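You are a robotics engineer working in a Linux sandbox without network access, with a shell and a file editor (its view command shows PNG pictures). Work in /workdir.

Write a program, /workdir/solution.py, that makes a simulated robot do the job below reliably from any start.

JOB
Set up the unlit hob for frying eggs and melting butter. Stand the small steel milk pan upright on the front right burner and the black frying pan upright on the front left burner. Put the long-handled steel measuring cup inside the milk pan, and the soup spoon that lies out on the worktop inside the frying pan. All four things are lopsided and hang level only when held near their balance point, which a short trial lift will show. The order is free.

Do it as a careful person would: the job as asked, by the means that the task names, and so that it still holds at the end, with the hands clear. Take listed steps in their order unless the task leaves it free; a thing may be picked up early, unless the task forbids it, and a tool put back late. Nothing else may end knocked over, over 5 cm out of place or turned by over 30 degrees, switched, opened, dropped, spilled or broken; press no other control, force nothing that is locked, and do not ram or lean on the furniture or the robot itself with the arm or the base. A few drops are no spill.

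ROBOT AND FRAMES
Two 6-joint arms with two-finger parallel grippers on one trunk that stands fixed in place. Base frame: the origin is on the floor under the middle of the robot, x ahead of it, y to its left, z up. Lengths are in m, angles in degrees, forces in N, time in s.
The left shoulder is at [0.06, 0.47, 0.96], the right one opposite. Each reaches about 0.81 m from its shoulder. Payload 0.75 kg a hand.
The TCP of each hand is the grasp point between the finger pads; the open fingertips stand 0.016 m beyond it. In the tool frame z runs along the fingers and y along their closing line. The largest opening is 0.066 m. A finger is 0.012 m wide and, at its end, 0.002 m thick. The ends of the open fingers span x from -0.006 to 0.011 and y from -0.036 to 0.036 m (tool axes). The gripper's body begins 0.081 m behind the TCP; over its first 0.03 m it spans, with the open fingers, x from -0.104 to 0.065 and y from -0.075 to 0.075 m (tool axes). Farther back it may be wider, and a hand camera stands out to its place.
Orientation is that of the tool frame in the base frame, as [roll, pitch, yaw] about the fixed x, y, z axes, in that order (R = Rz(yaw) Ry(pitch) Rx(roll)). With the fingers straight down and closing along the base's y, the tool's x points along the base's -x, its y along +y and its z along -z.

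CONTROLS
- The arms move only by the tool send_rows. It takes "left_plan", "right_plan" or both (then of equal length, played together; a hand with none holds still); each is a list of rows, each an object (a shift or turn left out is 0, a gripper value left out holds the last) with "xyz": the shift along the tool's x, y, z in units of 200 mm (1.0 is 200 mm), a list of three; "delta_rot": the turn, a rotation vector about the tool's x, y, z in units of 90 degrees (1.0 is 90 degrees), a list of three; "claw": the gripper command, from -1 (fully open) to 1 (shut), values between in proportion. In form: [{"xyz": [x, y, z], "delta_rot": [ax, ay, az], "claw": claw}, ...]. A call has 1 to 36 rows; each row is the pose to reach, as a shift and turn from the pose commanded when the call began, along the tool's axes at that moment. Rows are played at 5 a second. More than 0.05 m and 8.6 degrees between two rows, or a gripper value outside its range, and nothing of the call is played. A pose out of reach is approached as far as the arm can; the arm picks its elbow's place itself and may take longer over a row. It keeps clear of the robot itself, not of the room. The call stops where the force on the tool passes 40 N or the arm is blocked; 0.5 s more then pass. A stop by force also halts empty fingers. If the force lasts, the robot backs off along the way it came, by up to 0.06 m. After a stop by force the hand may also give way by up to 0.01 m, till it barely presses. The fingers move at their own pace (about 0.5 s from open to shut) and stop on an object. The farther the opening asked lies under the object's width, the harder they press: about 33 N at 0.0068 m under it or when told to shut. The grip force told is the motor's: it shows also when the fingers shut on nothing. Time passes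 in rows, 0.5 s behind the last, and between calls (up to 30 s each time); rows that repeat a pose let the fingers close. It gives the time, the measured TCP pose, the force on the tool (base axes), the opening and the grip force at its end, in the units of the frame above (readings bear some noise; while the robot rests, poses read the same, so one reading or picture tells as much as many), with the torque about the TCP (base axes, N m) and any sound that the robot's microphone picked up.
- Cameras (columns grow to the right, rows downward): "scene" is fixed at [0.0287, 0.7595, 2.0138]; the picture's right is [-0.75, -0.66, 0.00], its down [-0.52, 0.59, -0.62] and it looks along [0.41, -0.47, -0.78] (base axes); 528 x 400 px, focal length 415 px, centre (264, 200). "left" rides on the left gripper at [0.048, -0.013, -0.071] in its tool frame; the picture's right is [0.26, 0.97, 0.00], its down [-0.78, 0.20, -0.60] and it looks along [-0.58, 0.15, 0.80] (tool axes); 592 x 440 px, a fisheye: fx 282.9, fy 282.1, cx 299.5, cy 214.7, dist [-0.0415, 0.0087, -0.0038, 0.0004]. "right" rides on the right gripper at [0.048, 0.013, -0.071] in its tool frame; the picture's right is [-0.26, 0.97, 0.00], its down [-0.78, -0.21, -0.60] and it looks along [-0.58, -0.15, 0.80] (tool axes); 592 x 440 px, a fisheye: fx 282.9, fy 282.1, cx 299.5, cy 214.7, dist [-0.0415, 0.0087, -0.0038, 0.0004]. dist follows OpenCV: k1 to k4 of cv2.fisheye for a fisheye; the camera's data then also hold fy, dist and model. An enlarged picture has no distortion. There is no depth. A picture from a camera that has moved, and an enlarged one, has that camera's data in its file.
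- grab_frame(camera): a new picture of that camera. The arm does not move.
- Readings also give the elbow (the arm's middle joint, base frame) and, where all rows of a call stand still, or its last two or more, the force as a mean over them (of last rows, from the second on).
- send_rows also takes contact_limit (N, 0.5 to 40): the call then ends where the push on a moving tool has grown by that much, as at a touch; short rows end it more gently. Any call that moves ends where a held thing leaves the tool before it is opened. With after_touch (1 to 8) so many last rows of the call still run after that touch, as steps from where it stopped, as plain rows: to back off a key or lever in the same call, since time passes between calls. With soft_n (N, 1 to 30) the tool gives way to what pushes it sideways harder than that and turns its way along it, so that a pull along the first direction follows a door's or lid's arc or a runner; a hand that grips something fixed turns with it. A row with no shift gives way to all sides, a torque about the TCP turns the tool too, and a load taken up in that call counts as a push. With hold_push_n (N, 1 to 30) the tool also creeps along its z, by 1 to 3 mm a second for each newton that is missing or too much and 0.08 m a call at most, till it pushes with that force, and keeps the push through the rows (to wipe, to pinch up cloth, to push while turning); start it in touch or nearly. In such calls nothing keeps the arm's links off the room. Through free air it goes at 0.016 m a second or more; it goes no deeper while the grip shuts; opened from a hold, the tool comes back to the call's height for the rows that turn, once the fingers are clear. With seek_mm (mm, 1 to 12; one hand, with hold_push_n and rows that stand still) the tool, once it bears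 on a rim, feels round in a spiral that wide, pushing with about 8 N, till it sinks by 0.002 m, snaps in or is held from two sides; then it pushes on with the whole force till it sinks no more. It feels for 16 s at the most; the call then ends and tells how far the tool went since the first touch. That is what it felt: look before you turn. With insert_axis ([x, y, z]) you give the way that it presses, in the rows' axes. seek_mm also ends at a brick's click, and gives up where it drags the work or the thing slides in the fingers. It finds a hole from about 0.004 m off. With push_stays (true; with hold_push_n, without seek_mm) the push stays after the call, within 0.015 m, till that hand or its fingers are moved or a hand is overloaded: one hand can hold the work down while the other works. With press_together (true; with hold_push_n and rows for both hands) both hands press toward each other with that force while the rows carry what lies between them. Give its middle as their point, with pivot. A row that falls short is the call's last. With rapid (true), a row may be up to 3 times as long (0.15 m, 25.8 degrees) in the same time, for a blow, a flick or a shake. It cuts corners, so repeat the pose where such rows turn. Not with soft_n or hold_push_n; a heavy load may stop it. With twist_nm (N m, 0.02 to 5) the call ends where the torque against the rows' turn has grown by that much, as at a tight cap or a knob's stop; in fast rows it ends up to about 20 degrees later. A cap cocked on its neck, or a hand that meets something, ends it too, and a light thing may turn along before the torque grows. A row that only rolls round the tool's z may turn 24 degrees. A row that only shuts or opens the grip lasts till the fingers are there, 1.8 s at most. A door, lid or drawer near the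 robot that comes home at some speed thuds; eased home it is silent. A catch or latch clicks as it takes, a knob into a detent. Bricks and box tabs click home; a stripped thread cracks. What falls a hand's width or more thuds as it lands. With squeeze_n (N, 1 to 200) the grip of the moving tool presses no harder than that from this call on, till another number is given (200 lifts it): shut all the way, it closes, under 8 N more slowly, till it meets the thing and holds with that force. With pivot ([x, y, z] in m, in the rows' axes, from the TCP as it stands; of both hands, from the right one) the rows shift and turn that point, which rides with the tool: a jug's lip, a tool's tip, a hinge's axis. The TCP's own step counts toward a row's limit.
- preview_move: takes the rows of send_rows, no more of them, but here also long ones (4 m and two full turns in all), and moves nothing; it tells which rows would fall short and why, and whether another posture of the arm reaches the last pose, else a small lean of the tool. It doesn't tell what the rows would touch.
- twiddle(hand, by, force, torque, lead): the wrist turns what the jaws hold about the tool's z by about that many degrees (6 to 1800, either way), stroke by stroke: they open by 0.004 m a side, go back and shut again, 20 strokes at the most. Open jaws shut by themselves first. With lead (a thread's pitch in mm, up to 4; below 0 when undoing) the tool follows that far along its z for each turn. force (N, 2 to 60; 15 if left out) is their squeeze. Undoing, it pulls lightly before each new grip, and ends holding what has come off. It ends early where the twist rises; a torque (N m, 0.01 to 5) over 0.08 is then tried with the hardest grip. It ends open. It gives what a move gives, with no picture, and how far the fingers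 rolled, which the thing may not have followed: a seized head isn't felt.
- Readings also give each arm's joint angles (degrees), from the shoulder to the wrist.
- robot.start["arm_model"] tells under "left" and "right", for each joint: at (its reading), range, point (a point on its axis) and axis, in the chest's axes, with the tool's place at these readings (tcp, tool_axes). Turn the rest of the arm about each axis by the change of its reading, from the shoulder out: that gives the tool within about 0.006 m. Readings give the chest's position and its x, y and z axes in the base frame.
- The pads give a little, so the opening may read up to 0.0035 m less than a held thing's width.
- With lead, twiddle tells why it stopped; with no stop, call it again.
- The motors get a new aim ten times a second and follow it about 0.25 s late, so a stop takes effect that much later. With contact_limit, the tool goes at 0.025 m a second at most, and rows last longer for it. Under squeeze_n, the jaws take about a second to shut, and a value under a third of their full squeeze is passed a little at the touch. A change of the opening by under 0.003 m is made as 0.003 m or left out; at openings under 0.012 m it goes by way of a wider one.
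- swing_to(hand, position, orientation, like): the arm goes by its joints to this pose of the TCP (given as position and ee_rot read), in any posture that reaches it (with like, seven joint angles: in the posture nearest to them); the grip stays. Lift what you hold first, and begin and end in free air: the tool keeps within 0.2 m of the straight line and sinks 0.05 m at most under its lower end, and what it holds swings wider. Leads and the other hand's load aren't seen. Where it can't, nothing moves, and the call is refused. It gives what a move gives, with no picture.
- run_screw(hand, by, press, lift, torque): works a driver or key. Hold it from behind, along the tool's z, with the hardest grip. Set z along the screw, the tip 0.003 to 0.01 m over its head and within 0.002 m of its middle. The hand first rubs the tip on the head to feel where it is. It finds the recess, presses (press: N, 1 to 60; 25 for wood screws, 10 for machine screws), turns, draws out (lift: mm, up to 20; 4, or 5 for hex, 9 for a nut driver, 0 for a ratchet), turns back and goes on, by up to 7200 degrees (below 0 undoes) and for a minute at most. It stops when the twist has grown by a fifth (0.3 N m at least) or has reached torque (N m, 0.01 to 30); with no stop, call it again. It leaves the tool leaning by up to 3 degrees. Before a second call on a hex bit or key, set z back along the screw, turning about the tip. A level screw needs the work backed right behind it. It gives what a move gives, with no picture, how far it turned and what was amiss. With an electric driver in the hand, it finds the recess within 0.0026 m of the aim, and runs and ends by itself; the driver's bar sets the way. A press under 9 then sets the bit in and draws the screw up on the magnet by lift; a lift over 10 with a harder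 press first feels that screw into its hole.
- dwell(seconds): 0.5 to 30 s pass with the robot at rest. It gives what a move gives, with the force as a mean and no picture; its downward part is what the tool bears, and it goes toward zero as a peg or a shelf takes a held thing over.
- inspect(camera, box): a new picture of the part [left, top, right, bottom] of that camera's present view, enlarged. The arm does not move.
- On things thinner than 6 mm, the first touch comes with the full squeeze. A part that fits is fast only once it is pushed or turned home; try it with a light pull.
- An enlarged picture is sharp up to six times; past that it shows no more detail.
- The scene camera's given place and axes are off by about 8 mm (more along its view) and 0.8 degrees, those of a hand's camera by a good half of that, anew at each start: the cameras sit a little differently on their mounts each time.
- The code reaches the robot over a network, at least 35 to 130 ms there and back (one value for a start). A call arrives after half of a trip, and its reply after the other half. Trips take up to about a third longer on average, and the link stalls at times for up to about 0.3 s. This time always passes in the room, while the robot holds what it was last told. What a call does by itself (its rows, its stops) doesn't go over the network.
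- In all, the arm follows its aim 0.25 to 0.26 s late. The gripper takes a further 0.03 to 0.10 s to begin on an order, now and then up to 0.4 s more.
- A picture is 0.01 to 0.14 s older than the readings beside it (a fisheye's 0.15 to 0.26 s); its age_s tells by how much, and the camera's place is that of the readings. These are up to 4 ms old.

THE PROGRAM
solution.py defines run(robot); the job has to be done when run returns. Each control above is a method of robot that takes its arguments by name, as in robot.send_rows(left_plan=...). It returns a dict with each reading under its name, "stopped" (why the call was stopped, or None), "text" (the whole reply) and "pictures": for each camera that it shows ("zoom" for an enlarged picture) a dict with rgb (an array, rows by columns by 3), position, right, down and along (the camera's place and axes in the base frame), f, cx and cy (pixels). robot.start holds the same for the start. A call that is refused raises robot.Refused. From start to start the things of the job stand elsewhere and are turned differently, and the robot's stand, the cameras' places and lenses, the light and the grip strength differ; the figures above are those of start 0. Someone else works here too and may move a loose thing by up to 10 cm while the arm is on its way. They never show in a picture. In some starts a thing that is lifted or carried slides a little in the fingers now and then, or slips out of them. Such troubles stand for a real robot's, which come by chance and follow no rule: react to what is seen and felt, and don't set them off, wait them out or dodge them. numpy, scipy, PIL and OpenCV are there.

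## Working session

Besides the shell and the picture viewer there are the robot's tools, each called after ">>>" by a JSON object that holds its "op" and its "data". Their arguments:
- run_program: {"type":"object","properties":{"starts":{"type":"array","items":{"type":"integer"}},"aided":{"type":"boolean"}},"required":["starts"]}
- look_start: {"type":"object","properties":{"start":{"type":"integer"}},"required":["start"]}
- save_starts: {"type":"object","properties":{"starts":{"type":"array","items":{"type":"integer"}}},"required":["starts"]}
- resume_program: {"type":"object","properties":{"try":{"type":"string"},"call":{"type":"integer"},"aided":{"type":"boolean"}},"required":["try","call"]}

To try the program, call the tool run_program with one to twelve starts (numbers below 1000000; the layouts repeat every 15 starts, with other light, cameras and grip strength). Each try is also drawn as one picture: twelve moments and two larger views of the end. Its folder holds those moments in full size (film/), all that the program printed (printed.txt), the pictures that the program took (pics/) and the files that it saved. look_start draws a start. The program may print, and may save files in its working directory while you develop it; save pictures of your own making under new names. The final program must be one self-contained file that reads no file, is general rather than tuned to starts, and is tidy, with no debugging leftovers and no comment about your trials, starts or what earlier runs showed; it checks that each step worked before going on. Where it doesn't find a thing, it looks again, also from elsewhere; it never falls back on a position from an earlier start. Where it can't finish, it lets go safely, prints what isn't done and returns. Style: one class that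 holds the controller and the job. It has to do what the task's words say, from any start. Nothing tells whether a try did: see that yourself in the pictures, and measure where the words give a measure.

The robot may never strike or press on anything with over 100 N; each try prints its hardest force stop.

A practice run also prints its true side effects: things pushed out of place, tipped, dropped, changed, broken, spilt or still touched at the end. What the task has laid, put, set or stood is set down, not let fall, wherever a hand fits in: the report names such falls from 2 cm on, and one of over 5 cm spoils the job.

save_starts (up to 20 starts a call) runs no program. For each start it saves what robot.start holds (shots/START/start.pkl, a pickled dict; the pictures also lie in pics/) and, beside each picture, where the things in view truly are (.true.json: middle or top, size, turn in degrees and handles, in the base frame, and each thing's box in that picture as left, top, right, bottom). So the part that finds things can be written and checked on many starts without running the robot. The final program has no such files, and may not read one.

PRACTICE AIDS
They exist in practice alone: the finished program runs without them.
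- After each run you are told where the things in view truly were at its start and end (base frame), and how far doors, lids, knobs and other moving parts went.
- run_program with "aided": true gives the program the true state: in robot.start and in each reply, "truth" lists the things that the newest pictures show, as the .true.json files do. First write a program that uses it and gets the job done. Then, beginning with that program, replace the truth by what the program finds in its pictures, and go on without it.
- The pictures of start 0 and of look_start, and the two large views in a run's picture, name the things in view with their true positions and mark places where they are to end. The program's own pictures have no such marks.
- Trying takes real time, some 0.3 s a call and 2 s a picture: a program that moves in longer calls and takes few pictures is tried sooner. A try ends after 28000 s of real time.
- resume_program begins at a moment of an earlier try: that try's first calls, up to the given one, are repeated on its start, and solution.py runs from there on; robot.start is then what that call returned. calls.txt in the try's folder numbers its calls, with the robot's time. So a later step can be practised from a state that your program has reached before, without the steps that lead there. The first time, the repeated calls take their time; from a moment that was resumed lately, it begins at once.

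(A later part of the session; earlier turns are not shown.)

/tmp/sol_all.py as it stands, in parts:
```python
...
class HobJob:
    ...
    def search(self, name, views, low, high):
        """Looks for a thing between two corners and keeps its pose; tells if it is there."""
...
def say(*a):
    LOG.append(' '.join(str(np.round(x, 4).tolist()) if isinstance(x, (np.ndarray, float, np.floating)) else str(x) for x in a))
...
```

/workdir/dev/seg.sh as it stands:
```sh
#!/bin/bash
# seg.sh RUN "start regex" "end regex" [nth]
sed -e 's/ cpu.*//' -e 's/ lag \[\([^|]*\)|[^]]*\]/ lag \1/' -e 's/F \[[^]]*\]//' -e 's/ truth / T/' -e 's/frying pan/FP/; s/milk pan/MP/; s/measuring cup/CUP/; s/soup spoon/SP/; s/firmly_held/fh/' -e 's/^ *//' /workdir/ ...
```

```bash
cd /workdir && dev/seg.sh 011_start33 "PLAN CUP" "search CUP FAIL" | head -90
```

```text
PLAN CUP r 0.059 az    0 tilt 35 yaw   48>  13 cost 1.71 strain 0.23 room 0.067 0.007 h 0.09
grip 0.038 #225 t 232 at [0.4491, -0.3979, 1.1182] lag -2.1 -3.3 4.3   open 0.0380
play 14 #226 t 235 at [0.4786, -0.7375, 1.0255] lag 0.4 -1.9 -0.5   open 0.0380 
play 2 #227 t 236 at [0.48, -0.7409, 1.0178] lag -1.2 0.5 -6.1   open 0.0380 
play 1 #228 t 237 at [0.4786, -0.7407, 1.0115] lag -0.4 1.5 -4.3   open 0.0380 
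< track CUP ok [0.66] #230 err [-0.8, 0.9, 1.2] yaw 0.2 tilt 0.0/0 T[0.48, -0.723, 0.936, 48.0, 0.91, 0.962] 
play 2 #231 t 238 at [0.4869, -0.7313, 0.9957] lag 0.4 2.6 -5.4   open 0.0380 
play 1 #232 t 239 at [0.4893, -0.7291, 0.9934] lag -0.3 2.1 -4.9   open 0.0380 
play 3 #233 t 241 at [0.4979, -0.7178, 0.9722] lag -0.6 2.0 -6.2   open 0.0380 
< track CUP ok [0.56] #235 err [0.1, 1.3, 1.4] yaw 0.5 tilt 0.0/0 T[0.48, -0.723, 0.936, 48.0, 0.91, 0.962] 
play 2 #236 t 242 at [0.5033, -0.7118, 0.9619] lag 0.3 1.5 -6.6   open 0.0380 
grip 0 #237 t 244 at [0.5041, -0.7118, 0.9603] lag -0.5 1.4 -5.0   open 0.0148
play 4 #238 t 245 at [0.5031, -0.7099, 0.9742] lag 0.5 -0.4 18.1   open 0.0148 
play 1 #239 t 246 at [0.5031, -0.7098, 0.9844] lag 0.3 -0.4 19.0   open 0.0148 
< fh CUP ok [0.57] #241 err [-0.5, 0.6, 1.7] yaw -0.9 tilt 0.3/1 T[0.479, -0.72, 0.96, 49.0, 0.933, 0.987] slide -2 droop [1.0, 0.0, -0.0]
play 3 #242 t 248 at [0.5161, -0.679, 1.0112] lag -1.8 3.3 13.3   open 0.0148 
< fh CUP ok [0.53, 0.51, 0.54, 0.3, 0.42, 0.29, -0.0, 0.18, 0.14, 0.17, 0.05] #244 err [0.7, 0.1, 1.2] yaw -1.4 tilt 0.6/1 T[0.491, -0.688, 0.987, 47.0, 0.96, 1.014] slide -2 droop
play 3 #245 t 250 at [0.5269, -0.6444, 1.0168] lag -1.6 2.6 13.0   open 0.0148 
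< fh CUP ok [0.55, 0.51, 0.52, 0.38, 0.5, 0.25, -0.05, 0.18, 0.09, 0.13, 0.03] #247 err [0.9, 1.2, 0.8] yaw 0.2 tilt 0.8/2 T[0.502, -0.653, 0.992, 43.0, 0.964, 1.02] slide 0 droop 
play 3 #248 t 252 at [0.5377, -0.6117, 1.0294] lag -2.7 3.1 12.0   open 0.0148 
< fh CUP ok [0.53, 0.48, 0.53, 0.16, 0.44, 0.16, -0.03, 0.05, 0.2, 0.14, 0.05] #250 err [0.8, 1.5, 0.8] yaw -0.4 tilt 2.5/3 T[0.513, -0.619, 1.004, 40.0, 0.973, 1.035] slide 0 droo
play 3 #251 t 255 at [0.5491, -0.5781, 1.04] lag -2.6 2.6 11.4   open 0.0148 
< fh CUP ok [0.51, 0.48, 0.45, 0.13, 0.43, 0.34, -0.07, 0.1, 0.16, 0.09, 0.1] #253 err [1.1, 1.3, 0.7] yaw 0.8 tilt 3.1/5 T[0.524, -0.584, 1.014, 36.0, 0.981, 1.047] slide 1 droop 
play 3 #254 t 257 at [0.5608, -0.5425, 1.0514] lag -4.2 1.3 11.0   open 0.0148 
< fh CUP ok [0.51, 0.46, 0.53, 0.13, 0.46, 0.24, -0.04, 0.16, 0.16, 0.07, 0.07] #256 err [1.8, 0.4, 0.5] yaw -0.4 tilt 4.6/5 T[0.535, -0.548, 1.026, 33.0, 0.992, 1.059] slide -0 dr
play 3 #257 t 260 at [0.5698, -0.5081, 1.0583] lag -2.2 2.0 14.4   open 0.0148 
< fh CUP ok [0.51, 0.46, 0.52, 0.13, 0.48, 0.2, -0.04, 0.24, 0.14, 0.1, 0.06] #259 err [2.0, 0.4, 0.3] yaw 0.1 tilt 3.2/5 T[0.544, -0.513, 1.034, 31.0, 1.001, 1.067] slide 0 droop 
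play 3 #260 t 262 at [0.5807, -0.475, 1.0741] lag -3.7 2.7 11.2   open 0.0148 
< fh CUP ok [0.51, 0.45, 0.5, 0.28, 0.49, 0.27, 0.03, 0.2, 0.17, 0.03, 0.09] #262 err [1.0, 0.7, 0.4] yaw -0.4 tilt 6.4/7 T[0.556, -0.479, 1.048, 28.0, 1.011, 1.084] slide 0 droop 
play 3 #263 t 265 at [0.5879, -0.4395, 1.0897] lag 0.2 1.1 14.6   open 0.0148 
< fh CUP ok [0.53, 0.41, 0.5, 0.35, 0.49, 0.32, 0.01, 0.22, 0.18, 0.05, 0.04] #265 err [1.7, 1.0, 0.0] yaw 0.5 tilt 5.0/6 T[0.562, -0.443, 1.064, 25.0, 1.029, 1.099] slide 1 droop 
play 2 #266 t 267 at [0.5921, -0.4223, 1.1032] lag 1.0 0.0 19.6   open 0.0148 
< fh CUP ok [0.56] #268 err [1.8, 1.1, -0.6] yaw 0.1 tilt 6.2/7 T[0.566, -0.425, 1.078, 23.0, 1.041, 1.114] slide 1 droop [0.0, 1.0, -1.0]
play 3 #269 t 269 at [0.5982, -0.3894, 1.1291] lag 5.0 1.1 4.4   open 0.0148 
< fh CUP ok [0.5, 0.44, 0.49, 0.34, 0.49, 0.38, 0.02, 0.18, 0.22, 0.05, -0.02] #271 err [1.9, 1.1, -0.8] yaw -0.5 tilt 8.4/10 T[0.573, -0.391, 1.103, 21.0, 1.063, 1.142] slide 1 dr
play 4 #272 t 271 at [0.6145, -0.338, 1.1239] lag 3.1 0.7 3.6   open 0.0148 
< fh CUP ok [0.51, 0.34, 0.48, 0.3, 0.54, 0.16, -0.04, 0.08, 0.21, 0.06, -0.02] #274 err [1.2, 0.9, 0.2] yaw -0.6 tilt 8.3/10 T[0.589, -0.339, 1.097, 17.0, 1.058, 1.137] slide 0 dr
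play 3 #275 t 274 at [0.6257, -0.3033, 1.1254] lag 2.4 0.1 2.7   open 0.0148 
< fh CUP ok [0.45, 0.33, 0.46, 0.3, 0.5, 0.09, -0.02, 0.15, 0.19, 0.05, -0.06] #277 err [0.3, -0.3, -0.2] yaw -1.2 tilt 9.9/11 T[0.601, -0.303, 1.099, 14.0, 1.058, 1.14] slide -0 d
play 1 #278 t 276 at [0.6268, -0.3025, 1.125] lag 1.8 0.6 2.6   open 0.0148 
< fh CUP ok [0.52, 0.33, 0.43, 0.33, 0.55, -0.01, -0.02, 0.07, 0.17, 0.04, -0.04] #280 err [1.0, 0.9, 0.2] yaw 0.1 tilt 9.6/10 T[0.602, -0.303, 1.098, 14.0, 1.058, 1.139] slide 0 d
< stands_still MP ok [0.5] #282 err [-1.0, 1.2, -0.0] yaw 0.3 tilt 0.0/0 T[0.505, -0.304, 1.006, 178.0, 0.957, 1.055] slide 0 droop [0.0, 0.0, -1.0]
play 2 #283 t 278 at [0.6274, -0.3018, 1.1118] lag 1.5 -0.9 -2.3   open 0.0146 
play 2 #284 t 279 at [0.6275, -0.3016, 1.0977] lag 2.0 -2.1 -3.2   open 0.0146 
before opening MP [0.505, -0.304, 1.006] 178.0 tilt 0 #285 t 279 at [0.6275, -0.3016, 1.0977] lag 2.0 -2.1 -3.2   open 0.0146
before opening CUP [0.602, -0.302, 1.071] 13.0 tilt 10 #285 t 279 at [0.6275, -0.3016, 1.0977] lag 2.0 -2.1 -3.2   open 0.0146
grip 0.03 #286 t 281 at [0.6278, -0.3016, 1.096] lag 1.7 -2.1 -1.5   open 0.0296
play 7 #287 t 283 at [0.5895, -0.3102, 1.1406] lag -5.9 -2.3 13.9   open 0.0296 
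< track CUP FAIL [0.11] #289 err [-6.7, -1.1, 71.1] yaw -0.5 tilt 8.8/9 T[0.61, -0.3, 1.0, 14.0, 0.961, 1.038] 
grip 0.066 #290 t 284 at [0.5888, -0.3103, 1.1404] lag -5.2 -2.2 14.1   open 0.0656
play 9 #291 t 287 at [0.4996, -0.2798, 1.1215] lag -1.7 0.4 2.5   open 0.0656 
play 12 #293 t 290 at [0.5305, -0.3892, 1.1251] lag 0.1 -0.4 -3.0   open 0.0656 
< search CUP FAIL [[0.41, 0.33, 0.33], [0.35, 0.34, 0.31]] #295 err [-6.7, -1.1, 71.1] yaw -0.5 tilt 8.8/9 T[0.61, -0.3, 1.0, 14.0, 0.961, 1.038] 
```

```bash
cd /workdir && dev/seg.sh 011_start34 "PLAN SP" "PLAN MP" | head -90
```

```text
PLAN SP r 0.050 az    0 tilt 15 yaw  -70> -46 cost 0.69 strain 0.38 room 0.263 0.024 h 0.06
grip 0.038 #104 t 98 at [0.4463, 0.3176, 1.0328] lag -0.2 0.1 12.0   open 0.0380
play 21 #105 t 103 at [0.2901, 0.7606, 1.006] lag 1.0 3.4 -0.1   open 0.0380 
play 2 #106 t 104 at [0.2912, 0.7655, 0.9972] lag -0.2 0.3 -4.2   open 0.0380 
play 1 #107 t 105 at [0.2918, 0.7653, 0.9938] lag -0.9 -0.7 -3.9   open 0.0380 
< track SP FAIL [-0.04] #109 err [-27.4, 84.2, 0.0] yaw -0.4 tilt 0.0/0 T[0.337, 0.645, 0.919, 110.0, 0.91, 0.928] 
before opening FP [0.535, 0.265, 0.995] 89.0 tilt 0 #110 t 105 at [0.2918, 0.7653, 0.9938] lag -0.9 -0.7 -3.9   open 0.0380
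before opening SP [0.337, 0.645, 0.919] 110.0 tilt 0 #110 t 105 at [0.2918, 0.7653, 0.9938] lag -0.9 -0.7 -3.9   open 0.0380
grip 0.038 #111 t 106 at [0.2922, 0.7652, 0.9929] lag -1.3 -0.6 -3.0   open 0.0380
play 7 #112 t 108 at [0.2862, 0.7784, 1.0678] lag 0.4 2.6 -0.1   open 0.0380 
grip 0.066 #113 t 109 at [0.2863, 0.7787, 1.068] lag 0.3 2.3 -0.3   open 0.0660
play 18 #114 t 114 at [0.1995, 0.7036, 1.1186] lag -1.1 -3.6 3.5   open 0.0660 
play 12 #116 t 117 at [0.2766, 0.6302, 1.122] lag -1.0 -0.3 -0.0   open 0.0660 
< search SP ok [[0.7, 0.3, 0.3], [0.27, 0.27, 0.23]] #118 err [1.6, -0.9, -0.0] yaw 0.3 tilt 0.0/0 T[0.337, 0.645, 0.919, 110.0, 0.91, 0.928] 
PLAN SP r 0.050 az    0 tilt 25 yaw  -70> -61 cost 0.56 strain 0.15 room 0.198 0.017 h 0.06
grip 0.038 #119 t 121 at [0.2769, 0.6289, 1.122] lag -1.1 0.5 0.5   open 0.0380
play 29 #120 t 128 at [0.3163, 0.6902, 1.0087] lag -0.9 -0.0 -5.8   open 0.0380 
play 2 #121 t 128 at [0.3161, 0.6908, 0.9926] lag -1.4 -0.8 -5.6   open 0.0380 
< track SP ok [0.64] #123 err [-2.2, -0.4, -0.4] yaw -0.3 tilt 0.0/0 T[0.337, 0.645, 0.919, 110.0, 0.91, 0.928] 
play 2 #124 t 130 at [0.3153, 0.6824, 0.9697] lag -1.0 -1.5 -4.8   open 0.0380 
play 3 #125 t 131 at [0.3197, 0.6713, 0.9458] lag -1.5 -1.9 -5.5   open 0.0380 
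play 1 #126 t 132 at [0.3198, 0.67, 0.9437] lag -1.7 -2.1 -6.3   open 0.0380 
< track SP ok [0.49] #128 err [-1.3, -1.9, -1.6] yaw -0.2 tilt 0.0/0 T[0.337, 0.645, 0.919, 110.0, 0.91, 0.928] 
play 2 #129 t 133 at [0.3222, 0.663, 0.9307] lag -1.9 -1.1 -6.3   open 0.0380 
grip 0 #130 t 135 at [0.322, 0.662, 0.9289] lag -1.7 -0.1 -4.5   open 0.0048
play 3 #131 t 136 at [0.3201, 0.659, 0.948] lag 0.7 3.5 8.9   open 0.0048 
play 1 #132 t 137 at [0.3203, 0.6596, 0.953] lag 0.5 2.9 9.8   open 0.0048 
< fh SP ok [] #132 err [-1.4, -2.6, -3.1] yaw 0.3 tilt 1.3/1 T[0.335, 0.642, 0.943, 109.0, 0.933, 0.954] slide 0 droop [0.0, 0.0, 0.0]
play 4 #133 t 138 at [0.3356, 0.6269, 0.9743] lag -0.2 -2.7 4.2   open 0.0048 
< fh SP ok [] #133 err [-0.7, -2.7, -3.2] yaw 0.1 tilt 0.9/3 T[0.35, 0.61, 0.964, 110.0, 0.953, 0.976] slide 0 droop [0.0, 0.0, 0.0]
play 3 #134 t 139 at [0.3518, 0.5919, 0.9821] lag -1.0 -2.8 3.8   open 0.0048 
< fh SP ok [] #134 err [-0.5, -1.8, -3.3] yaw -0.6 tilt 0.2/2 T[0.366, 0.574, 0.972, 111.0, 0.961, 0.983] slide 0 droop [0.0, 0.0, 0.0]
play 3 #135 t 140 at [0.3672, 0.5573, 0.9887] lag -1.1 -3.1 4.3   open 0.0048 
< fh SP ok [] #135 err [0.3, -2.3, -3.7] yaw -0.2 tilt 0.4/2 T[0.381, 0.54, 0.979, 112.0, 0.968, 0.99] slide 0 droop [0.0, 0.0, 0.0]
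play 3 #136 t 142 at [0.3818, 0.5209, 0.9944] lag -0.3 -1.7 5.9   open 0.0048 
< fh SP ok [] #136 err [-0.0, -1.6, -4.0] yaw 0.1 tilt 0.2/2 T[0.396, 0.503, 0.985, 112.0, 0.974, 0.996] slide 0 droop [0.0, 0.0, 0.0]
play 3 #137 t 143 at [0.3941, 0.4853, 0.9988] lag 2.7 -1.2 8.9   open 0.0048 
< fh SP ok [] #137 err [0.4, -2.2, -3.6] yaw -0.4 tilt 0.5/2 T[0.408, 0.468, 0.989, 113.0, 0.979, 1.0] slide 0 droop [0.0, 0.0, 0.0]
play 2 #138 t 144 at [0.4024, 0.4681, 1.0025] lag 2.1 -1.5 8.7   open 0.0048 
< fh SP ok [] #138 err [1.1, -1.3, -3.8] yaw -0.4 tilt 0.1/2 T[0.416, 0.45, 0.993, 114.0, 0.982, 1.004] slide 0 droop [0.0, 0.0, 0.0]
play 5 #139 t 145 at [0.4186, 0.4322, 1.0528] lag 1.2 -0.5 5.7   open 0.0048 
< fh SP ok [] #139 err [1.6, -2.0, -3.6] yaw -0.1 tilt 0.6/3 T[0.432, 0.415, 1.043, 114.0, 1.032, 1.054] slide 0 droop [0.0, 0.0, 0.0]
play 3 #140 t 146 at [0.4325, 0.3977, 1.0586] lag 2.7 -0.9 -0.2   open 0.0048 
< fh SP ok [] #140 err [1.7, -1.4, -4.7] yaw -0.2 tilt 0.9/3 T[0.446, 0.38, 1.05, 115.0, 1.038, 1.061] slide 0 droop [0.0, 0.0, 0.0]
play 3 #141 t 148 at [0.4469, 0.3626, 1.0586] lag 3.5 -0.8 -0.1   open 0.0048 
< fh SP ok [] #141 err [2.2, -1.5, -4.7] yaw 0.2 tilt 0.3/3 T[0.46, 0.345, 1.05, 115.0, 1.039, 1.06] slide 0 droop [0.0, 0.0, 0.0]
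play 3 #142 t 149 at [0.4621, 0.3281, 1.0572] lag 3.8 -1.3 1.1   open 0.0048 
< fh SP ok [] #142 err [2.6, -0.9, -4.1] yaw -0.7 tilt 0.1/2 T[0.475, 0.31, 1.048, 117.0, 1.037, 1.059] slide 0 droop [0.0, 0.0, 0.0]
play 3 #143 t 150 at [0.478, 0.2941, 1.0568] lag 3.1 -2.3 1.5   open 0.0048 
< fh SP ok [] #143 err [2.7, -0.6, -4.6] yaw -0.2 tilt 0.5/2 T[0.491, 0.276, 1.048, 117.0, 1.036, 1.059] slide 0 droop [0.0, 0.0, 0.0]
play 3 #144 t 151 at [0.4937, 0.2585, 1.0565] lag 2.7 -1.6 1.8   open 0.0048 
< fh SP ok [] #144 err [2.6, -1.3, -3.8] yaw -0.1 tilt 0.3/2 T[0.507, 0.241, 1.047, 118.0, 1.037, 1.058] slide 0 droop [0.0, 0.0, 0.0]
play 3 #145 t 152 at [0.5094, 0.2234, 1.0556] lag 2.3 -1.5 2.7   open 0.0048 
< fh SP ok [] #145 err [2.5, 1.7, -3.7] yaw 0.1 tilt 0.1/1 T[0.523, 0.203, 1.046, 118.0, 1.035, 1.058] slide 0 droop [0.0, 0.0, 0.0]
play 2 #146 t 153 at [0.5183, 0.2061, 1.0549] lag 1.1 -1.6 3.4   open 0.0048 
< fh SP ok [] #146 err [2.7, 1.6, -3.5] yaw -0.2 tilt 0.6/1 T[0.532, 0.186, 1.045, 119.0, 1.034, 1.057] slide 0 droop [0.0, 0.0, 0.0]
< stands_still FP ok [0.5] #148 err [2.4, -1.6, 0.0] yaw -0.3 tilt 0.0/0 T[0.535, 0.265, 0.995, 89.0, 0.957, 1.033] slide 0 droop [0.0, 0.0, 0.0]
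play 2 #149 t 154 at [0.5199, 0.2049, 1.0448] lag -0.9 -0.8 -4.1   open 0.0048 
before opening FP [0.535, 0.265, 0.995] 89.0 tilt 0 #150 t 154 at [0.5199, 0.2049, 1.0448] lag -0.9 -0.8 -4.1   open 0.0048
before opening SP [0.534, 0.185, 1.035] 119.0 tilt 1 #150 t 154 at [0.5199, 0.2049, 1.0448] lag -0.9 -0.8 -4.1   open 0.0048
grip 0.019 #151 t 156 at [0.5194, 0.2049, 1.0427] lag -0.4 -0.8 -2.0   open 0.0186
play 7 #152 t 158 at [0.5085, 0.2263, 1.0927] lag -3.0 2.5 21.1   open 0.0186 
< track SP FAIL [-0.02] #154 err [0.3, 1.4, 60.5] yaw -1.0 tilt 0.5/17 T[0.536, 0.185, 0.971, 120.0, 0.955, 0.987] 
grip 0.066 #155 t 159 at [0.5081, 0.2266, 1.0959] lag -2.5 2.2 17.8   open 0.0660
play 4 #156 t 161 at [0.4708, 0.2903, 1.1173] lag -4.7 5.5 10.4   open 0.0660 
play 11 #158 t 164 at [0.408, 0.1961, 1.1159] lag -0.7 0.7 6.1   open 0.0660 
< search SP ok [[0.37, 0.3, 0.32], [0.58, 0.31, 0.28]] #160 err [0.9, 0.7, -5.0] yaw -2.4 tilt 0.0/17 T[0.536, 0.185, 0.971, 120.0, 0.955, 0.987] 
< search MP ok [[0.62, 0.43, 0.43], [0.34, 0.35, 0.33]] #171 err [0.3, -0.7, 0.0] yaw -0.3 tilt 0.0/0 T[0.409, -0.476, 0.959, 3.0, 0.91, 1.008] 
< search CUP ok [[0.65, 0.41, 0.37], [0.4, 0.39, 0.34]] #171 err [-0.3, -0.1, -0.0] yaw 0.9 tilt 0.0/0 T[0.346, -0.768, 0.936, -166.0, 0.91, 0.962] 
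PLAN MP r 0.067 az  -50 tilt  0 yaw    3> -90 cost 0.78 strain 0.00 room 0.088 0.027 h 0.03
```

```bash
cd /workdir && ls -ld --time-style=full-iso runs/011_* | awk '{print $7, $9}' && cat > dev/t14.py <<'E'
import re,glob,sys,numpy as np
rows={}
for f in sorted(glob.glob('runs/0[01][0189]_*/say.txt')):
    cur=None
    for l in open(f):
        m=re.match(r' > set_down (.*)',l)
        if m: cur=m.group(1); seq=[]
        elif cur and 'play' in l:
            z=float(re.search(r'at \[[^,]*, [^,]*, ([^\]]*)\]',l).group(1)); lag=float(re.search(r'lag \[\S+ \S+ (\S+)',l).group(1))
            seq.append((z,lag))
        elif cur and l.startswith('  < set_down'):
            e=re.search(r'err \[[^,]*, [^,]*, ([^\]]*)\]',l)
            if seq: rows.setdefault(cur,[]).append((f.split('/')[1][:12],seq,e and e.group(1)))
            cur=None
for n,r in rows.items():
    print('==',n)
    for f,seq,e in r[-16:]:
        print(f,' '.join('%d:%.0f'%(1000*(z-seq[-1][0]),l) for z,l in seq))
E
python3 dev/t14.py
```

```text
07:45:23.695148306 runs/011_start30
07:49:19.235158241 runs/011_start31
07:46:05.707150078 runs/011_start32
08:07:49.163205056 runs/011_start33
07:47:26.787153498 runs/011_start34
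07:45:47.199149297 runs/011_start35
== frying pan
008_start24 13:8 5:8 3:5 1:2 1:-0 0:-2 0:-3
008_start25 10:11 4:11 2:7 1:5 0:3 0:2
010_start16 24:18 17:23 17:27 17:31 20:32 16:10 12:4 5:4 0:2 0:-1 0:-3
010_start17 27:16 17:10 7:10 1:10 0:9
010_start18 26:18 16:11 6:11 1:10 1:8 0:7
010_start20 27:16 18:9 9:9 2:10 0:6 0:5
010_start26 24:17 15:10 7:9 4:7 1:4 0:1 0:-2 0:-6
010_start27 25:17 15:10 7:10 3:9 2:4 0:2
010_start28 24:17 15:9 4:9 3:3 0:1 0:-4
010_start29 22:16 13:8 4:8 2:5 1:1 0:-3
011_start30 31:25 32:19 29:17 18:11 8:11 2:10 1:5 0:2 0:0 0:-2 0:-4
011_start31 25:18 17:10 6:12 2:8 1:5 0:4 0:2
011_start32 27:17 17:10 7:10 2:10 0:6
011_start33 26:18 16:12 8:12 2:12 1:9 0:9
011_start34 34:8 25:0 10:2 2:1 0:-4
011_start35 28:14 19:8 7:9 1:7 0:7
== soup spoon
008_start24 44:14 27:16 13:15 7:13 1:3 0:1 0:-1 0:-3 0:-5
008_start25 29:8 12:10 0:5 0:-5
010_start16 59:5 38:10 16:17 4:17 0:15
010_start17 49:25 32:27 17:27 9:11 2:10 0:9
010_start18 44:28 25:33 12:33 6:32 1:32 1:30 0:30
010_start20 55:4 34:21 16:21 10:4 6:2 0:4
010_start26 54:3 39:3 24:4 8:4 2:3 0:3
010_start27 52:4 39:2 24:3 7:4 0:4
010_start28 53:3 38:3 21:4 8:4 3:3 0:0 0:-2 0:-4
010_start29 53:4 35:4 18:3 6:3 1:3 0:1
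011_start30 37:31 22:31 9:28 4:25 0:24 0:14 0:10 0:6 0:2 0:-2 0:-7
011_start31 44:17 18:25 0:31
011_start32 52:6 39:5 22:5 10:5 3:5 0:2
011_start33 51:22 32:25 10:33 4:30 0:29
011_start34 0:-4
011_start35 50:21 32:23 18:22 9:22 1:11 1:8 0:6 0:5 0:3 0:2
== milk pan
008_start24 7:18 2:18 0:15 0:12 0:4 0:2 0:0 0:-2 0:-4
008_start25 2:28 0:22 0:16 0:12 0:8 0:4 0:0 0:-4
010_start16 16:7 3:11 0:8
010_start17 22:13 10:8 2:7 0:5 0:-1 0:-6
010_start18 23:13 11:7 3:6 0:4 0:-1 0:-6
010_start20 21:10 9:6 1:6 0:1 0:-3
010_start26 10:26 2:28 0:26
010_start27 18:13 8:8 0:6 0:2 0:-3 0:-8
010_start28 15:5 6:5 0:4 0:-0 0:-3
010_start29 15:6 5:7 0:6 0:3 0:1 0:-1 0:-3
011_start30 3:34 1:31 1:29 2:24 2:13 1:8 0:4 0:1 0:-3
011_start31 14:6 6:6 0:7 0:2 0:-1 0:-4
011_start32 12:7 3:8 0:6 0:1 0:-4
011_start33 23:2 7:5 1:4 0:2
011_start34 14:5 5:6 0:5 0:2 0:-2 0:-6
011_start35 10:7 1:7 0:4 0:-1 0:-6
== measuring cup
008_start24 68:22 53:22 39:21 25:20 12:19 7:8 2:7 0:4 0:2 0:0 0:-1
008_start25 71:18 55:19 39:17 25:16 12:7 4:5 1:1 1:-2 0:-3
010_start16 93:8 78:17 60:20 45:19 30:17 16:8 9:4 5:2 0:0
010_start17 92:20 76:21 61:21 47:20 32:20 15:19 11:8 9:3 3:4 0:1 0:-0
010_start18 94:8 72:26 56:26 42:26 27:26 14:25 8:14 5:10 5:4 4:1 1:-1 0:-5
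010_start20 71:26 54:27 39:27 22:26 11:15 6:9 5:5 2:4 0:-1 0:-3
010_start26 96:22 100:22 86:22 72:20 56:21 41:22 28:16 14:12 9:7 5:5 3:2 3:0 3:-2 0:-1
010_start27 76:21 62:20 48:21 34:20 20:20 10:18 4:18 1:15 0:6 0:3 0:1 0:-1 0:-3
010_start28 71:24 56:24 40:25 25:23 12:21 5:9 1:6 0:-0 0:-5
010_start29 75:26 57:29 43:28 28:26 15:13 11:6 6:5 2:4 0:2 0:2
011_start30 72:27 57:26 42:26 28:26 12:26 6:15 1:12 0:10 0:8 0:6 0:4 0:2 0:1
011_start31 82:16 66:16 47:20 32:20 18:19 7:9 3:6 2:1 2:-1 1:-3 0:-3
011_start32 90:20 93:20 79:19 65:19 49:17 39:7 28:2 14:1 4:2 0:-0 0:-3 0:-5
011_start33 14:-2 0:-3
011_start34 96:16 82:15 68:15 53:15 39:14 23:15 10:5 5:2 0:-0
011_start35 77:20 56:27 40:27 27:25 11:26 3:12 0:8 0:6 0:4 0:2 0:-0 0:-3 0:-5
```

```bash
cd /workdir && dev/seg.sh 011_start33 "PLAN MP" "PLAN MP.*xx|search MP ok" | cut -c1-170 | sed -n '8,40p'; echo; dev/seg.sh 011_start35 "PLAN FP" "search FP ok" | cut -c1-170 | sed -n '8,40p'
```

```text
play 3 #140 t 150 at [0.433, -0.5764, 0.9635] lag -0.3 -2.2 1.4   open 0.0280 
< track MP ok [0.63] #142 err [-0.5, 1.5, -0.2] yaw 1.1 tilt 0.0/0 T[0.393, -0.528, 0.959, -176.0, 0.91, 1.008] 
play 2 #143 t 151 at [0.4347, -0.5774, 0.953] lag -0.7 -2.0 -0.2   open 0.0280 
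play 1 #144 t 152 at [0.4348, -0.5775, 0.9523] lag 1.1 -1.9 9.3   open 0.0280 
play 1 #145 t 153 at [0.4357, -0.5777, 0.9525] lag 1.7 -1.8 11.5   open 0.0280 
play 1 #146 t 154 at [0.4358, -0.5777, 0.9527] lag 2.4 -1.6 13.5   open 0.0280 
play 1 #147 t 155 at [0.4365, -0.5778, 0.9527] lag 2.3 -1.2 15.5   open 0.0280 
play 1 #148 t 156 at [0.4361, -0.5774, 0.9541] lag 2.8 -1.3 16.1   open 0.0280 
grip 0 #149 t 157 at [0.436, -0.5776, 0.9551] lag 2.9 -1.1 15.0   open 0.0040
play 3 #150 t 158 at [0.4358, -0.5779, 0.9753] lag 3.2 -0.3 20.6   open 0.0040 
play 1 #151 t 159 at [0.4355, -0.5777, 0.9804] lag 3.5 -0.3 20.4   open 0.0040 
< fh MP ok [0.67] #153 err [2.3, 2.5, -4.0] yaw 0.3 tilt 2.8/3 T[0.389, -0.532, 0.985, -172.0, 0.929, 1.041] slide 3 droop [1.0, -2.0, -3.0]
play 3 #154 t 162 at [0.4356, -0.5798, 1.0304] lag 0.0 0.0 0.0   open 0.0000 stopped in row 3 (right hand): the held thing left the tool; the commanded pose is now the me
< give_up_load MP ok [] #154 err [-2.5, 29.5, 78.0] yaw -5.4 tilt 2.7/0 T[0.394, -0.559, 0.959, -169.0, 0.91, 1.008] slide 3 droop [1.0, -2.0, -3.0]
before opening MP [0.394, -0.559, 0.959] -169.0 tilt 0 #155 t 162 at [0.4356, -0.5798, 1.0304] lag 0.0 0.0 0.0   open 0.0000
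before opening CUP [0.48, -0.723, 0.936] 48.0 tilt 0 #155 t 162 at [0.4356, -0.5798, 1.0304] lag 0.0 0.0 0.0   open 0.0000
grip 0.028 #156 t 163 at [0.4351, -0.5807, 1.0304] lag 0.4 0.9 0.0   open 0.0280
play 7 #157 t 165 at [0.4213, -0.5719, 1.0952] lag 0.1 -0.7 10.3   open 0.0280 
grip 0.066 #158 t 166 at [0.4217, -0.5717, 1.0958] lag -0.3 -0.9 9.8   open 0.0660
play 6 #159 t 168 at [0.3338, -0.4648, 1.1178] lag -5.7 -1.1 4.0   open 0.0660 
play 12 #161 t 172 at [0.3115, -0.5682, 1.1216] lag -1.6 0.6 0.5   open 0.0660 
< search MP ok [[0.69, 0.31, 0.31], [0.29, 0.27, 0.24]] #163 err [-2.4, 1.6, -0.0] yaw 1.0 tilt 0.0/0 T[0.394, -0.559, 0.959, -169.0, 0.91, 1.008] 

< track FP ok [0.66] #30 err [-0.9, 1.7, 0.5] yaw 0.0 tilt 0.0/0 T[0.5, 0.547, 0.948, 90.0, 0.91, 0.986] 
play 3 #31 t 39 at [0.4271, 0.5818, 0.9768] lag 1.5 -2.4 1.1   open 0.0281 
play 1 #32 t 40 at [0.428, 0.5793, 0.9708] lag 0.0 -1.4 1.3   open 0.0281 
play 3 #33 t 41 at [0.4339, 0.57, 0.9496] lag 0.6 -2.6 0.2   open 0.0281 
play 1 #34 t 42 at [0.435, 0.5681, 0.9477] lag 0.8 -2.8 -0.4   open 0.0281 
< track FP ok [0.66] #36 err [0.8, 0.4, -1.0] yaw 0.1 tilt 0.0/0 T[0.5, 0.547, 0.948, 90.0, 0.91, 0.986] 
play 2 #37 t 43 at [0.4396, 0.5599, 0.9363] lag 1.2 -1.1 -0.3   open 0.0281 
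grip 0 #38 t 44 at [0.4397, 0.5593, 0.9336] lag 1.1 -0.5 2.4   open 0.0032
play 3 #39 t 46 at [0.4357, 0.5595, 0.9457] lag 5.7 -0.6 23.4   open 0.0032 
play 2 #40 t 46 at [0.4369, 0.5601, 0.9582] lag 4.5 -1.2 23.8   open 0.0032 
< fh FP ok [0.59] #42 err [-2.3, 0.5, -2.2] yaw 1.6 tilt 0.7/1 T[0.498, 0.541, 0.971, 86.0, 0.93, 1.012] slide 1 droop [1.0, 0.0, 2.0]
play 3 #43 t 48 at [0.4362, 0.5432, 0.9973] lag 3.1 -1.8 25.7   open 0.0032 
< fh FP ok [0.65] #45 err [-5.1, 0.6, -2.7] yaw 4.4 tilt 0.5/1 T[0.497, 0.524, 1.01, 86.0, 0.967, 1.053] slide 2 droop [1.0, -1.0, 0.0]
play 3 #46 t 50 at [0.4452, 0.5086, 1.0074] lag 3.4 -1.2 24.6   open 0.0032 
< fh FP ok [0.57] #48 err [-2.1, 1.5, -3.0] yaw 1.5 tilt 0.5/2 T[0.505, 0.486, 1.02, 84.0, 0.974, 1.066] slide 1 droop [1.0, 0.0, 2.0]
play 3 #49 t 51 at [0.4505, 0.4713, 1.0142] lag -0.5 -3.5 20.1   open 0.0032 
< fh FP ok [0.63] #51 err [-1.5, 1.8, -2.1] yaw 1.5 tilt 1.0/2 T[0.511, 0.45, 1.027, 86.0, 0.982, 1.073] slide 1 droop [1.0, 1.0, 3.0]
play 3 #52 t 53 at [0.4543, 0.4347, 1.01] lag 0.1 -3.2 19.6   open 0.0032 
< fh FP ok [0.6] #54 err [-1.3, 1.0, -2.5] yaw 1.7 tilt 0.1/1 T[0.515, 0.416, 1.023, 87.0, 0.979, 1.067] slide 1 droop [1.0, 1.0, 2.0]
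play 3 #55 t 54 at [0.4593, 0.3968, 1.0078] lag 0.3 -2.5 21.0   open 0.0032 
< fh FP ok [0.61] #57 err [-3.3, 0.7, -3.0] yaw 3.2 tilt 0.2/2 T[0.519, 0.379, 1.021, 88.0, 0.976, 1.066] slide 1 droop [1.0, -0.0, 1.0]
play 4 #58 t 56 at [0.4654, 0.3446, 1.0163] lag 5.8 -3.7 14.6   open 0.0032 
< fh FP ok [0.63] #60 err [-3.6, 1.0, -2.9] yaw 3.4 tilt 0.7/2 T[0.524, 0.324, 1.03, 86.0, 0.985, 1.075] slide 1 droop [1.0, -0.0, 0.0]
play 3 #61 t 57 at [0.4706, 0.3074, 1.0095] lag 6.5 -2.6 14.7   open 0.0032 
< fh FP ok [0.66] #63 err [-4.9, 1.2, -2.7] yaw 3.6 tilt 0.2/2 T[0.53, 0.287, 1.023, 87.0, 0.979, 1.067] slide 1 droop [1.0, -0.0, -0.0]
play 2 #64 t 58 at [0.4752, 0.2924, 1.0081] lag 5.4 -5.2 15.8   open 0.0032 
< fh FP ok [0.63] #66 err [-3.7, 1.7, -3.3] yaw 3.3 tilt 0.2/2 T[0.534, 0.271, 1.022, 86.0, 0.977, 1.066] slide 1 droop [1.0, 0.0, 1.0]
play 1 #67 t 59 at [0.4792, 0.2855, 1.0097] lag 5.5 -3.6 14.2   open 0.0032 
play 2 #68 t 60 at [0.4829, 0.2853, 1.0012] lag 1.5 -2.6 7.7   open 0.0032 
play 1 #69 t 61 at [0.4804, 0.2859, 0.9895] lag 2.1 -2.5 8.6   open 0.0032 
play 1 #70 t 62 at [0.4782, 0.2859, 0.9835] lag 2.1 -1.7 7.0   open 0.0032 
play 1 #71 t 63 at [0.4783, 0.286, 0.9817] lag 2.8 -1.5 6.7   open 0.0029 
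before opening FP [0.537, 0.266, 0.996] 86.0 tilt 0 #72 t 63 at [0.4783, 0.286, 0.9817] lag 2.8 -1.5 6.7   open 0.0029
```

```bash
cd /workdir && for r in runs/0[01][0189]_*; do grep -H -E "left the tool" $r/say.txt | cut -c1-140; done; grep -hE "< (search|track) " runs/011_start3[0125]/say.txt | grep -E "t|" | sed -e 's/ cpu.*//' -e 's/ truth.*//' | grep -E "search" | cut -c1-150
```

```text
runs/008_start20/say.txt:      play 25 #119 t 142 at [0.4834, -0.3156, 1.0368] lag [0.0 0.0 0.0 | 0.0 0.0 0.0] F [10.0, 3.5, 5.8] open 0.000
runs/008_start20/say.txt:      play 7 #291 t 330 at [0.4718, 0.2845, 1.0245] lag [0.0 0.0 0.0 | 0.0 0.0 0.0] F [-4.7, 0.8, -3.2] open 0.0000
runs/010_start16/say.txt:      play 3 #42 t 44 at [0.5017, 0.4857, 0.9754] lag [0.0 0.0 0.0 | 0.0 0.0 0.0] F [-6.2, -1.8, -2.9] open 0.0000 
runs/011_start33/say.txt:      play 3 #154 t 162 at [0.4356, -0.5798, 1.0304] lag [0.0 0.0 0.0 | 0.0 0.0 0.0] F [-2.5, 1.9, -3.1] open 0.000
runs/011_start34/say.txt:      play 3 #44 t 48 at [0.4508, 0.5379, 1.0131] lag [0.0 0.0 0.0 | 0.0 0.0 0.0] F [-1.9, -0.1, -0.5] open 0.0000 
  < search frying pan ok [[0.48, 0.39, 0.34], [0.36, 0.32, 0.29]] #22 err [-0.8, -1.6, 0.0] yaw -0.8 tilt 0.0/0
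  < search soup spoon ok [[0.52, 0.39, 0.3], [0.42, 0.4, 0.4]] #22 err [0.5, -4.4, 0.0] yaw 0.1 tilt 0.0/0
  < search frying pan ok [[0.29, 0.28, 0.26], [0.63, 0.41, 0.24]] #84 err [0.4, 0.3, -0.0] yaw 0.1 tilt 0.0/0
  < search milk pan ok [[0.67, 0.29, 0.2], [0.43, 0.4, 0.38]] #145 err [0.3, -0.2, -0.0] yaw 0.1 tilt 0.0/0
  < search measuring cup ok [[0.7, 0.42, 0.4], [0.38, 0.41, 0.41]] #145 err [-0.8, -0.4, -0.0] yaw 0.4 tilt 0.0/0
  < search milk pan ok [[0.21, 0.2, 0.19], [0.54, 0.22, 0.11]] #202 err [1.3, -0.5, 0.0] yaw 0.0 tilt 0.0/0
  < search frying pan ok [[0.35, 0.35, 0.33], [0.69, 0.26, 0.23]] #283 err [0.4, 0.3, 0.0] yaw 0.1 tilt 0.0/0
  < search milk pan ok [[0.25, 0.24, 0.17], [0.58, 0.25, 0.25]] #285 err [0.2, 0.3, -0.0] yaw 0.2 tilt 0.0/0
  < search frying pan ok [[0.65, 0.46, 0.44], [0.39, 0.32, 0.32]] #22 err [0.2, -0.2, 0.0] yaw 0.0 tilt 0.0/0
  < search soup spoon ok [[0.71, 0.38, 0.38], [0.4, 0.38, 0.35]] #22 err [0.9, -0.1, 0.0] yaw -0.1 tilt 0.0/0
  < search frying pan ok [[0.39, 0.34, 0.32], [0.64, 0.41, 0.34]] #77 err [1.7, -0.7, 0.0] yaw -0.4 tilt 0.0/0
  < search milk pan ok [[0.61, 0.45, 0.44], [0.35, 0.34, 0.32]] #132 err [-2.3, 0.0, -0.0] yaw 0.3 tilt 0.0/0
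  < search measuring cup ok [[0.7, 0.42, 0.33], [0.47, 0.41, 0.39]] #132 err [-1.3, 0.5, 0.0] yaw 1.5 tilt 0.0/0
  < search milk pan ok [[0.14, 0.12], [0.64, 0.21, 0.18]] #186 err [-0.6, 0.3, 0.0] yaw 0.6 tilt 0.0/0
  < search frying pan ok [[0.41, 0.37, 0.29], [0.56, 0.33, 0.22]] #269 err [0.6, -0.6, -0.0] yaw 0.5 tilt 0.0/0
  < search milk pan ok [[0.2, 0.21, 0.14], [0.64, 0.38, 0.31]] #271 err [-1.3, -0.2, -0.0] yaw 0.5 tilt 0.0/0
  < search frying pan ok [[0.61, 0.43, 0.38], [0.41, 0.36, 0.32]] #22 err [0.1, -13.2, -0.0] yaw 0.2 tilt 0.0/0
  < search soup spoon ok [[0.74, 0.46, 0.38], [0.39, 0.34, 0.35]] #22 err [-0.7, -14.8, -0.0] yaw 0.4 tilt 0.0/0
  < search frying pan ok [[0.26, 0.24, 0.23], [0.62, 0.33, 0.38]] #77 err [-0.3, -11.9, 0.0] yaw -0.2 tilt 0.0/0
  < search milk pan ok [[0.53, 0.38, 0.35], [0.33, 0.32, 0.28]] #133 err [-0.9, 4.2, -0.0] yaw 0.8 tilt 0.0/0
  < search measuring cup ok [[0.51, 0.43, 0.38], [0.42, 0.41, 0.41]] #133 err [0.1, 11.5, -0.0] yaw -1.2 tilt 0.0/0
  < search milk pan ok [[0.18, 0.18, 0.17], [0.52, 0.19, 0.2]] #189 err [-0.7, -1.5, -0.0] yaw 0.1 tilt 0.0/0
  < search milk pan FAIL [[0.23, 0.23, 0.22], [0.4, 0.26, 0.27]] #247 err [-0.7, -1.5, -0.0] yaw 0.1 tilt 0.0/0
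  < search frying pan ok [[0.26, 0.24, 0.21], [0.57, 0.24, 0.15]] #267 err [0.3, -11.7, -0.0] yaw 0.0 tilt 0.0/0
  < search milk pan ok [[0.23, 0.18, 0.14], [0.59, 0.24]] #269 err [-1.5, -1.7, -0.0] yaw -0.2 tilt 0.0/0
  < search frying pan ok [[0.66, 0.46, 0.44], [0.34, 0.31, 0.28]] #22 err [-0.4, -0.1, -0.0] yaw 0.0 tilt 0.0/0
  < search soup spoon ok [[0.69, 0.46, 0.41], [0.45, 0.39, 0.35]] #22 err [-0.4, -0.3, -0.0] yaw 0.3 tilt 0.0/0
  < search frying pan ok [[0.41, 0.39, 0.37], [0.72, 0.35, 0.33]] #76 err [1.2, -0.3, 0.0] yaw 0.5 tilt 0.0/0
  < search milk pan ok [[0.6, 0.49, 0.4], [0.38, 0.36, 0.36]] #133 err [-0.5, -0.3, 0.0] yaw -0.3 tilt 0.0/0
  < search measuring cup ok [[0.66, 0.39, 0.35], [0.41, 0.42, 0.41]] #133 err [-0.2, 1.5, 0.0] yaw 1.3 tilt 0.0/0
  < search milk pan ok [[0.34, 0.2, 0.21], [0.54, 0.21, 0.15]] #190 err [1.9, -0.1, 0.0] yaw 1.2 tilt 0.0/0
  < search milk pan FAIL [[0.4, 0.37, 0.33], [0.4, 0.23, 0.21]] #252 err [1.9, -0.1, 0.0] yaw 1.2 tilt 0.0/0
  < search frying pan ok [[0.44, 0.48, 0.38], [0.67, 0.33, 0.33]] #273 err [0.7, -0.0, 0.0] yaw 0.7 tilt 0.0/0
  < search milk pan ok [[0.3, 0.24, 0.14], [0.64, 0.28]] #275 err [-0.4, -0.3, -0.0] yaw 0.2 tilt 0.0/0grep: runs/009_start20/say.txt: No such file or directory
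```

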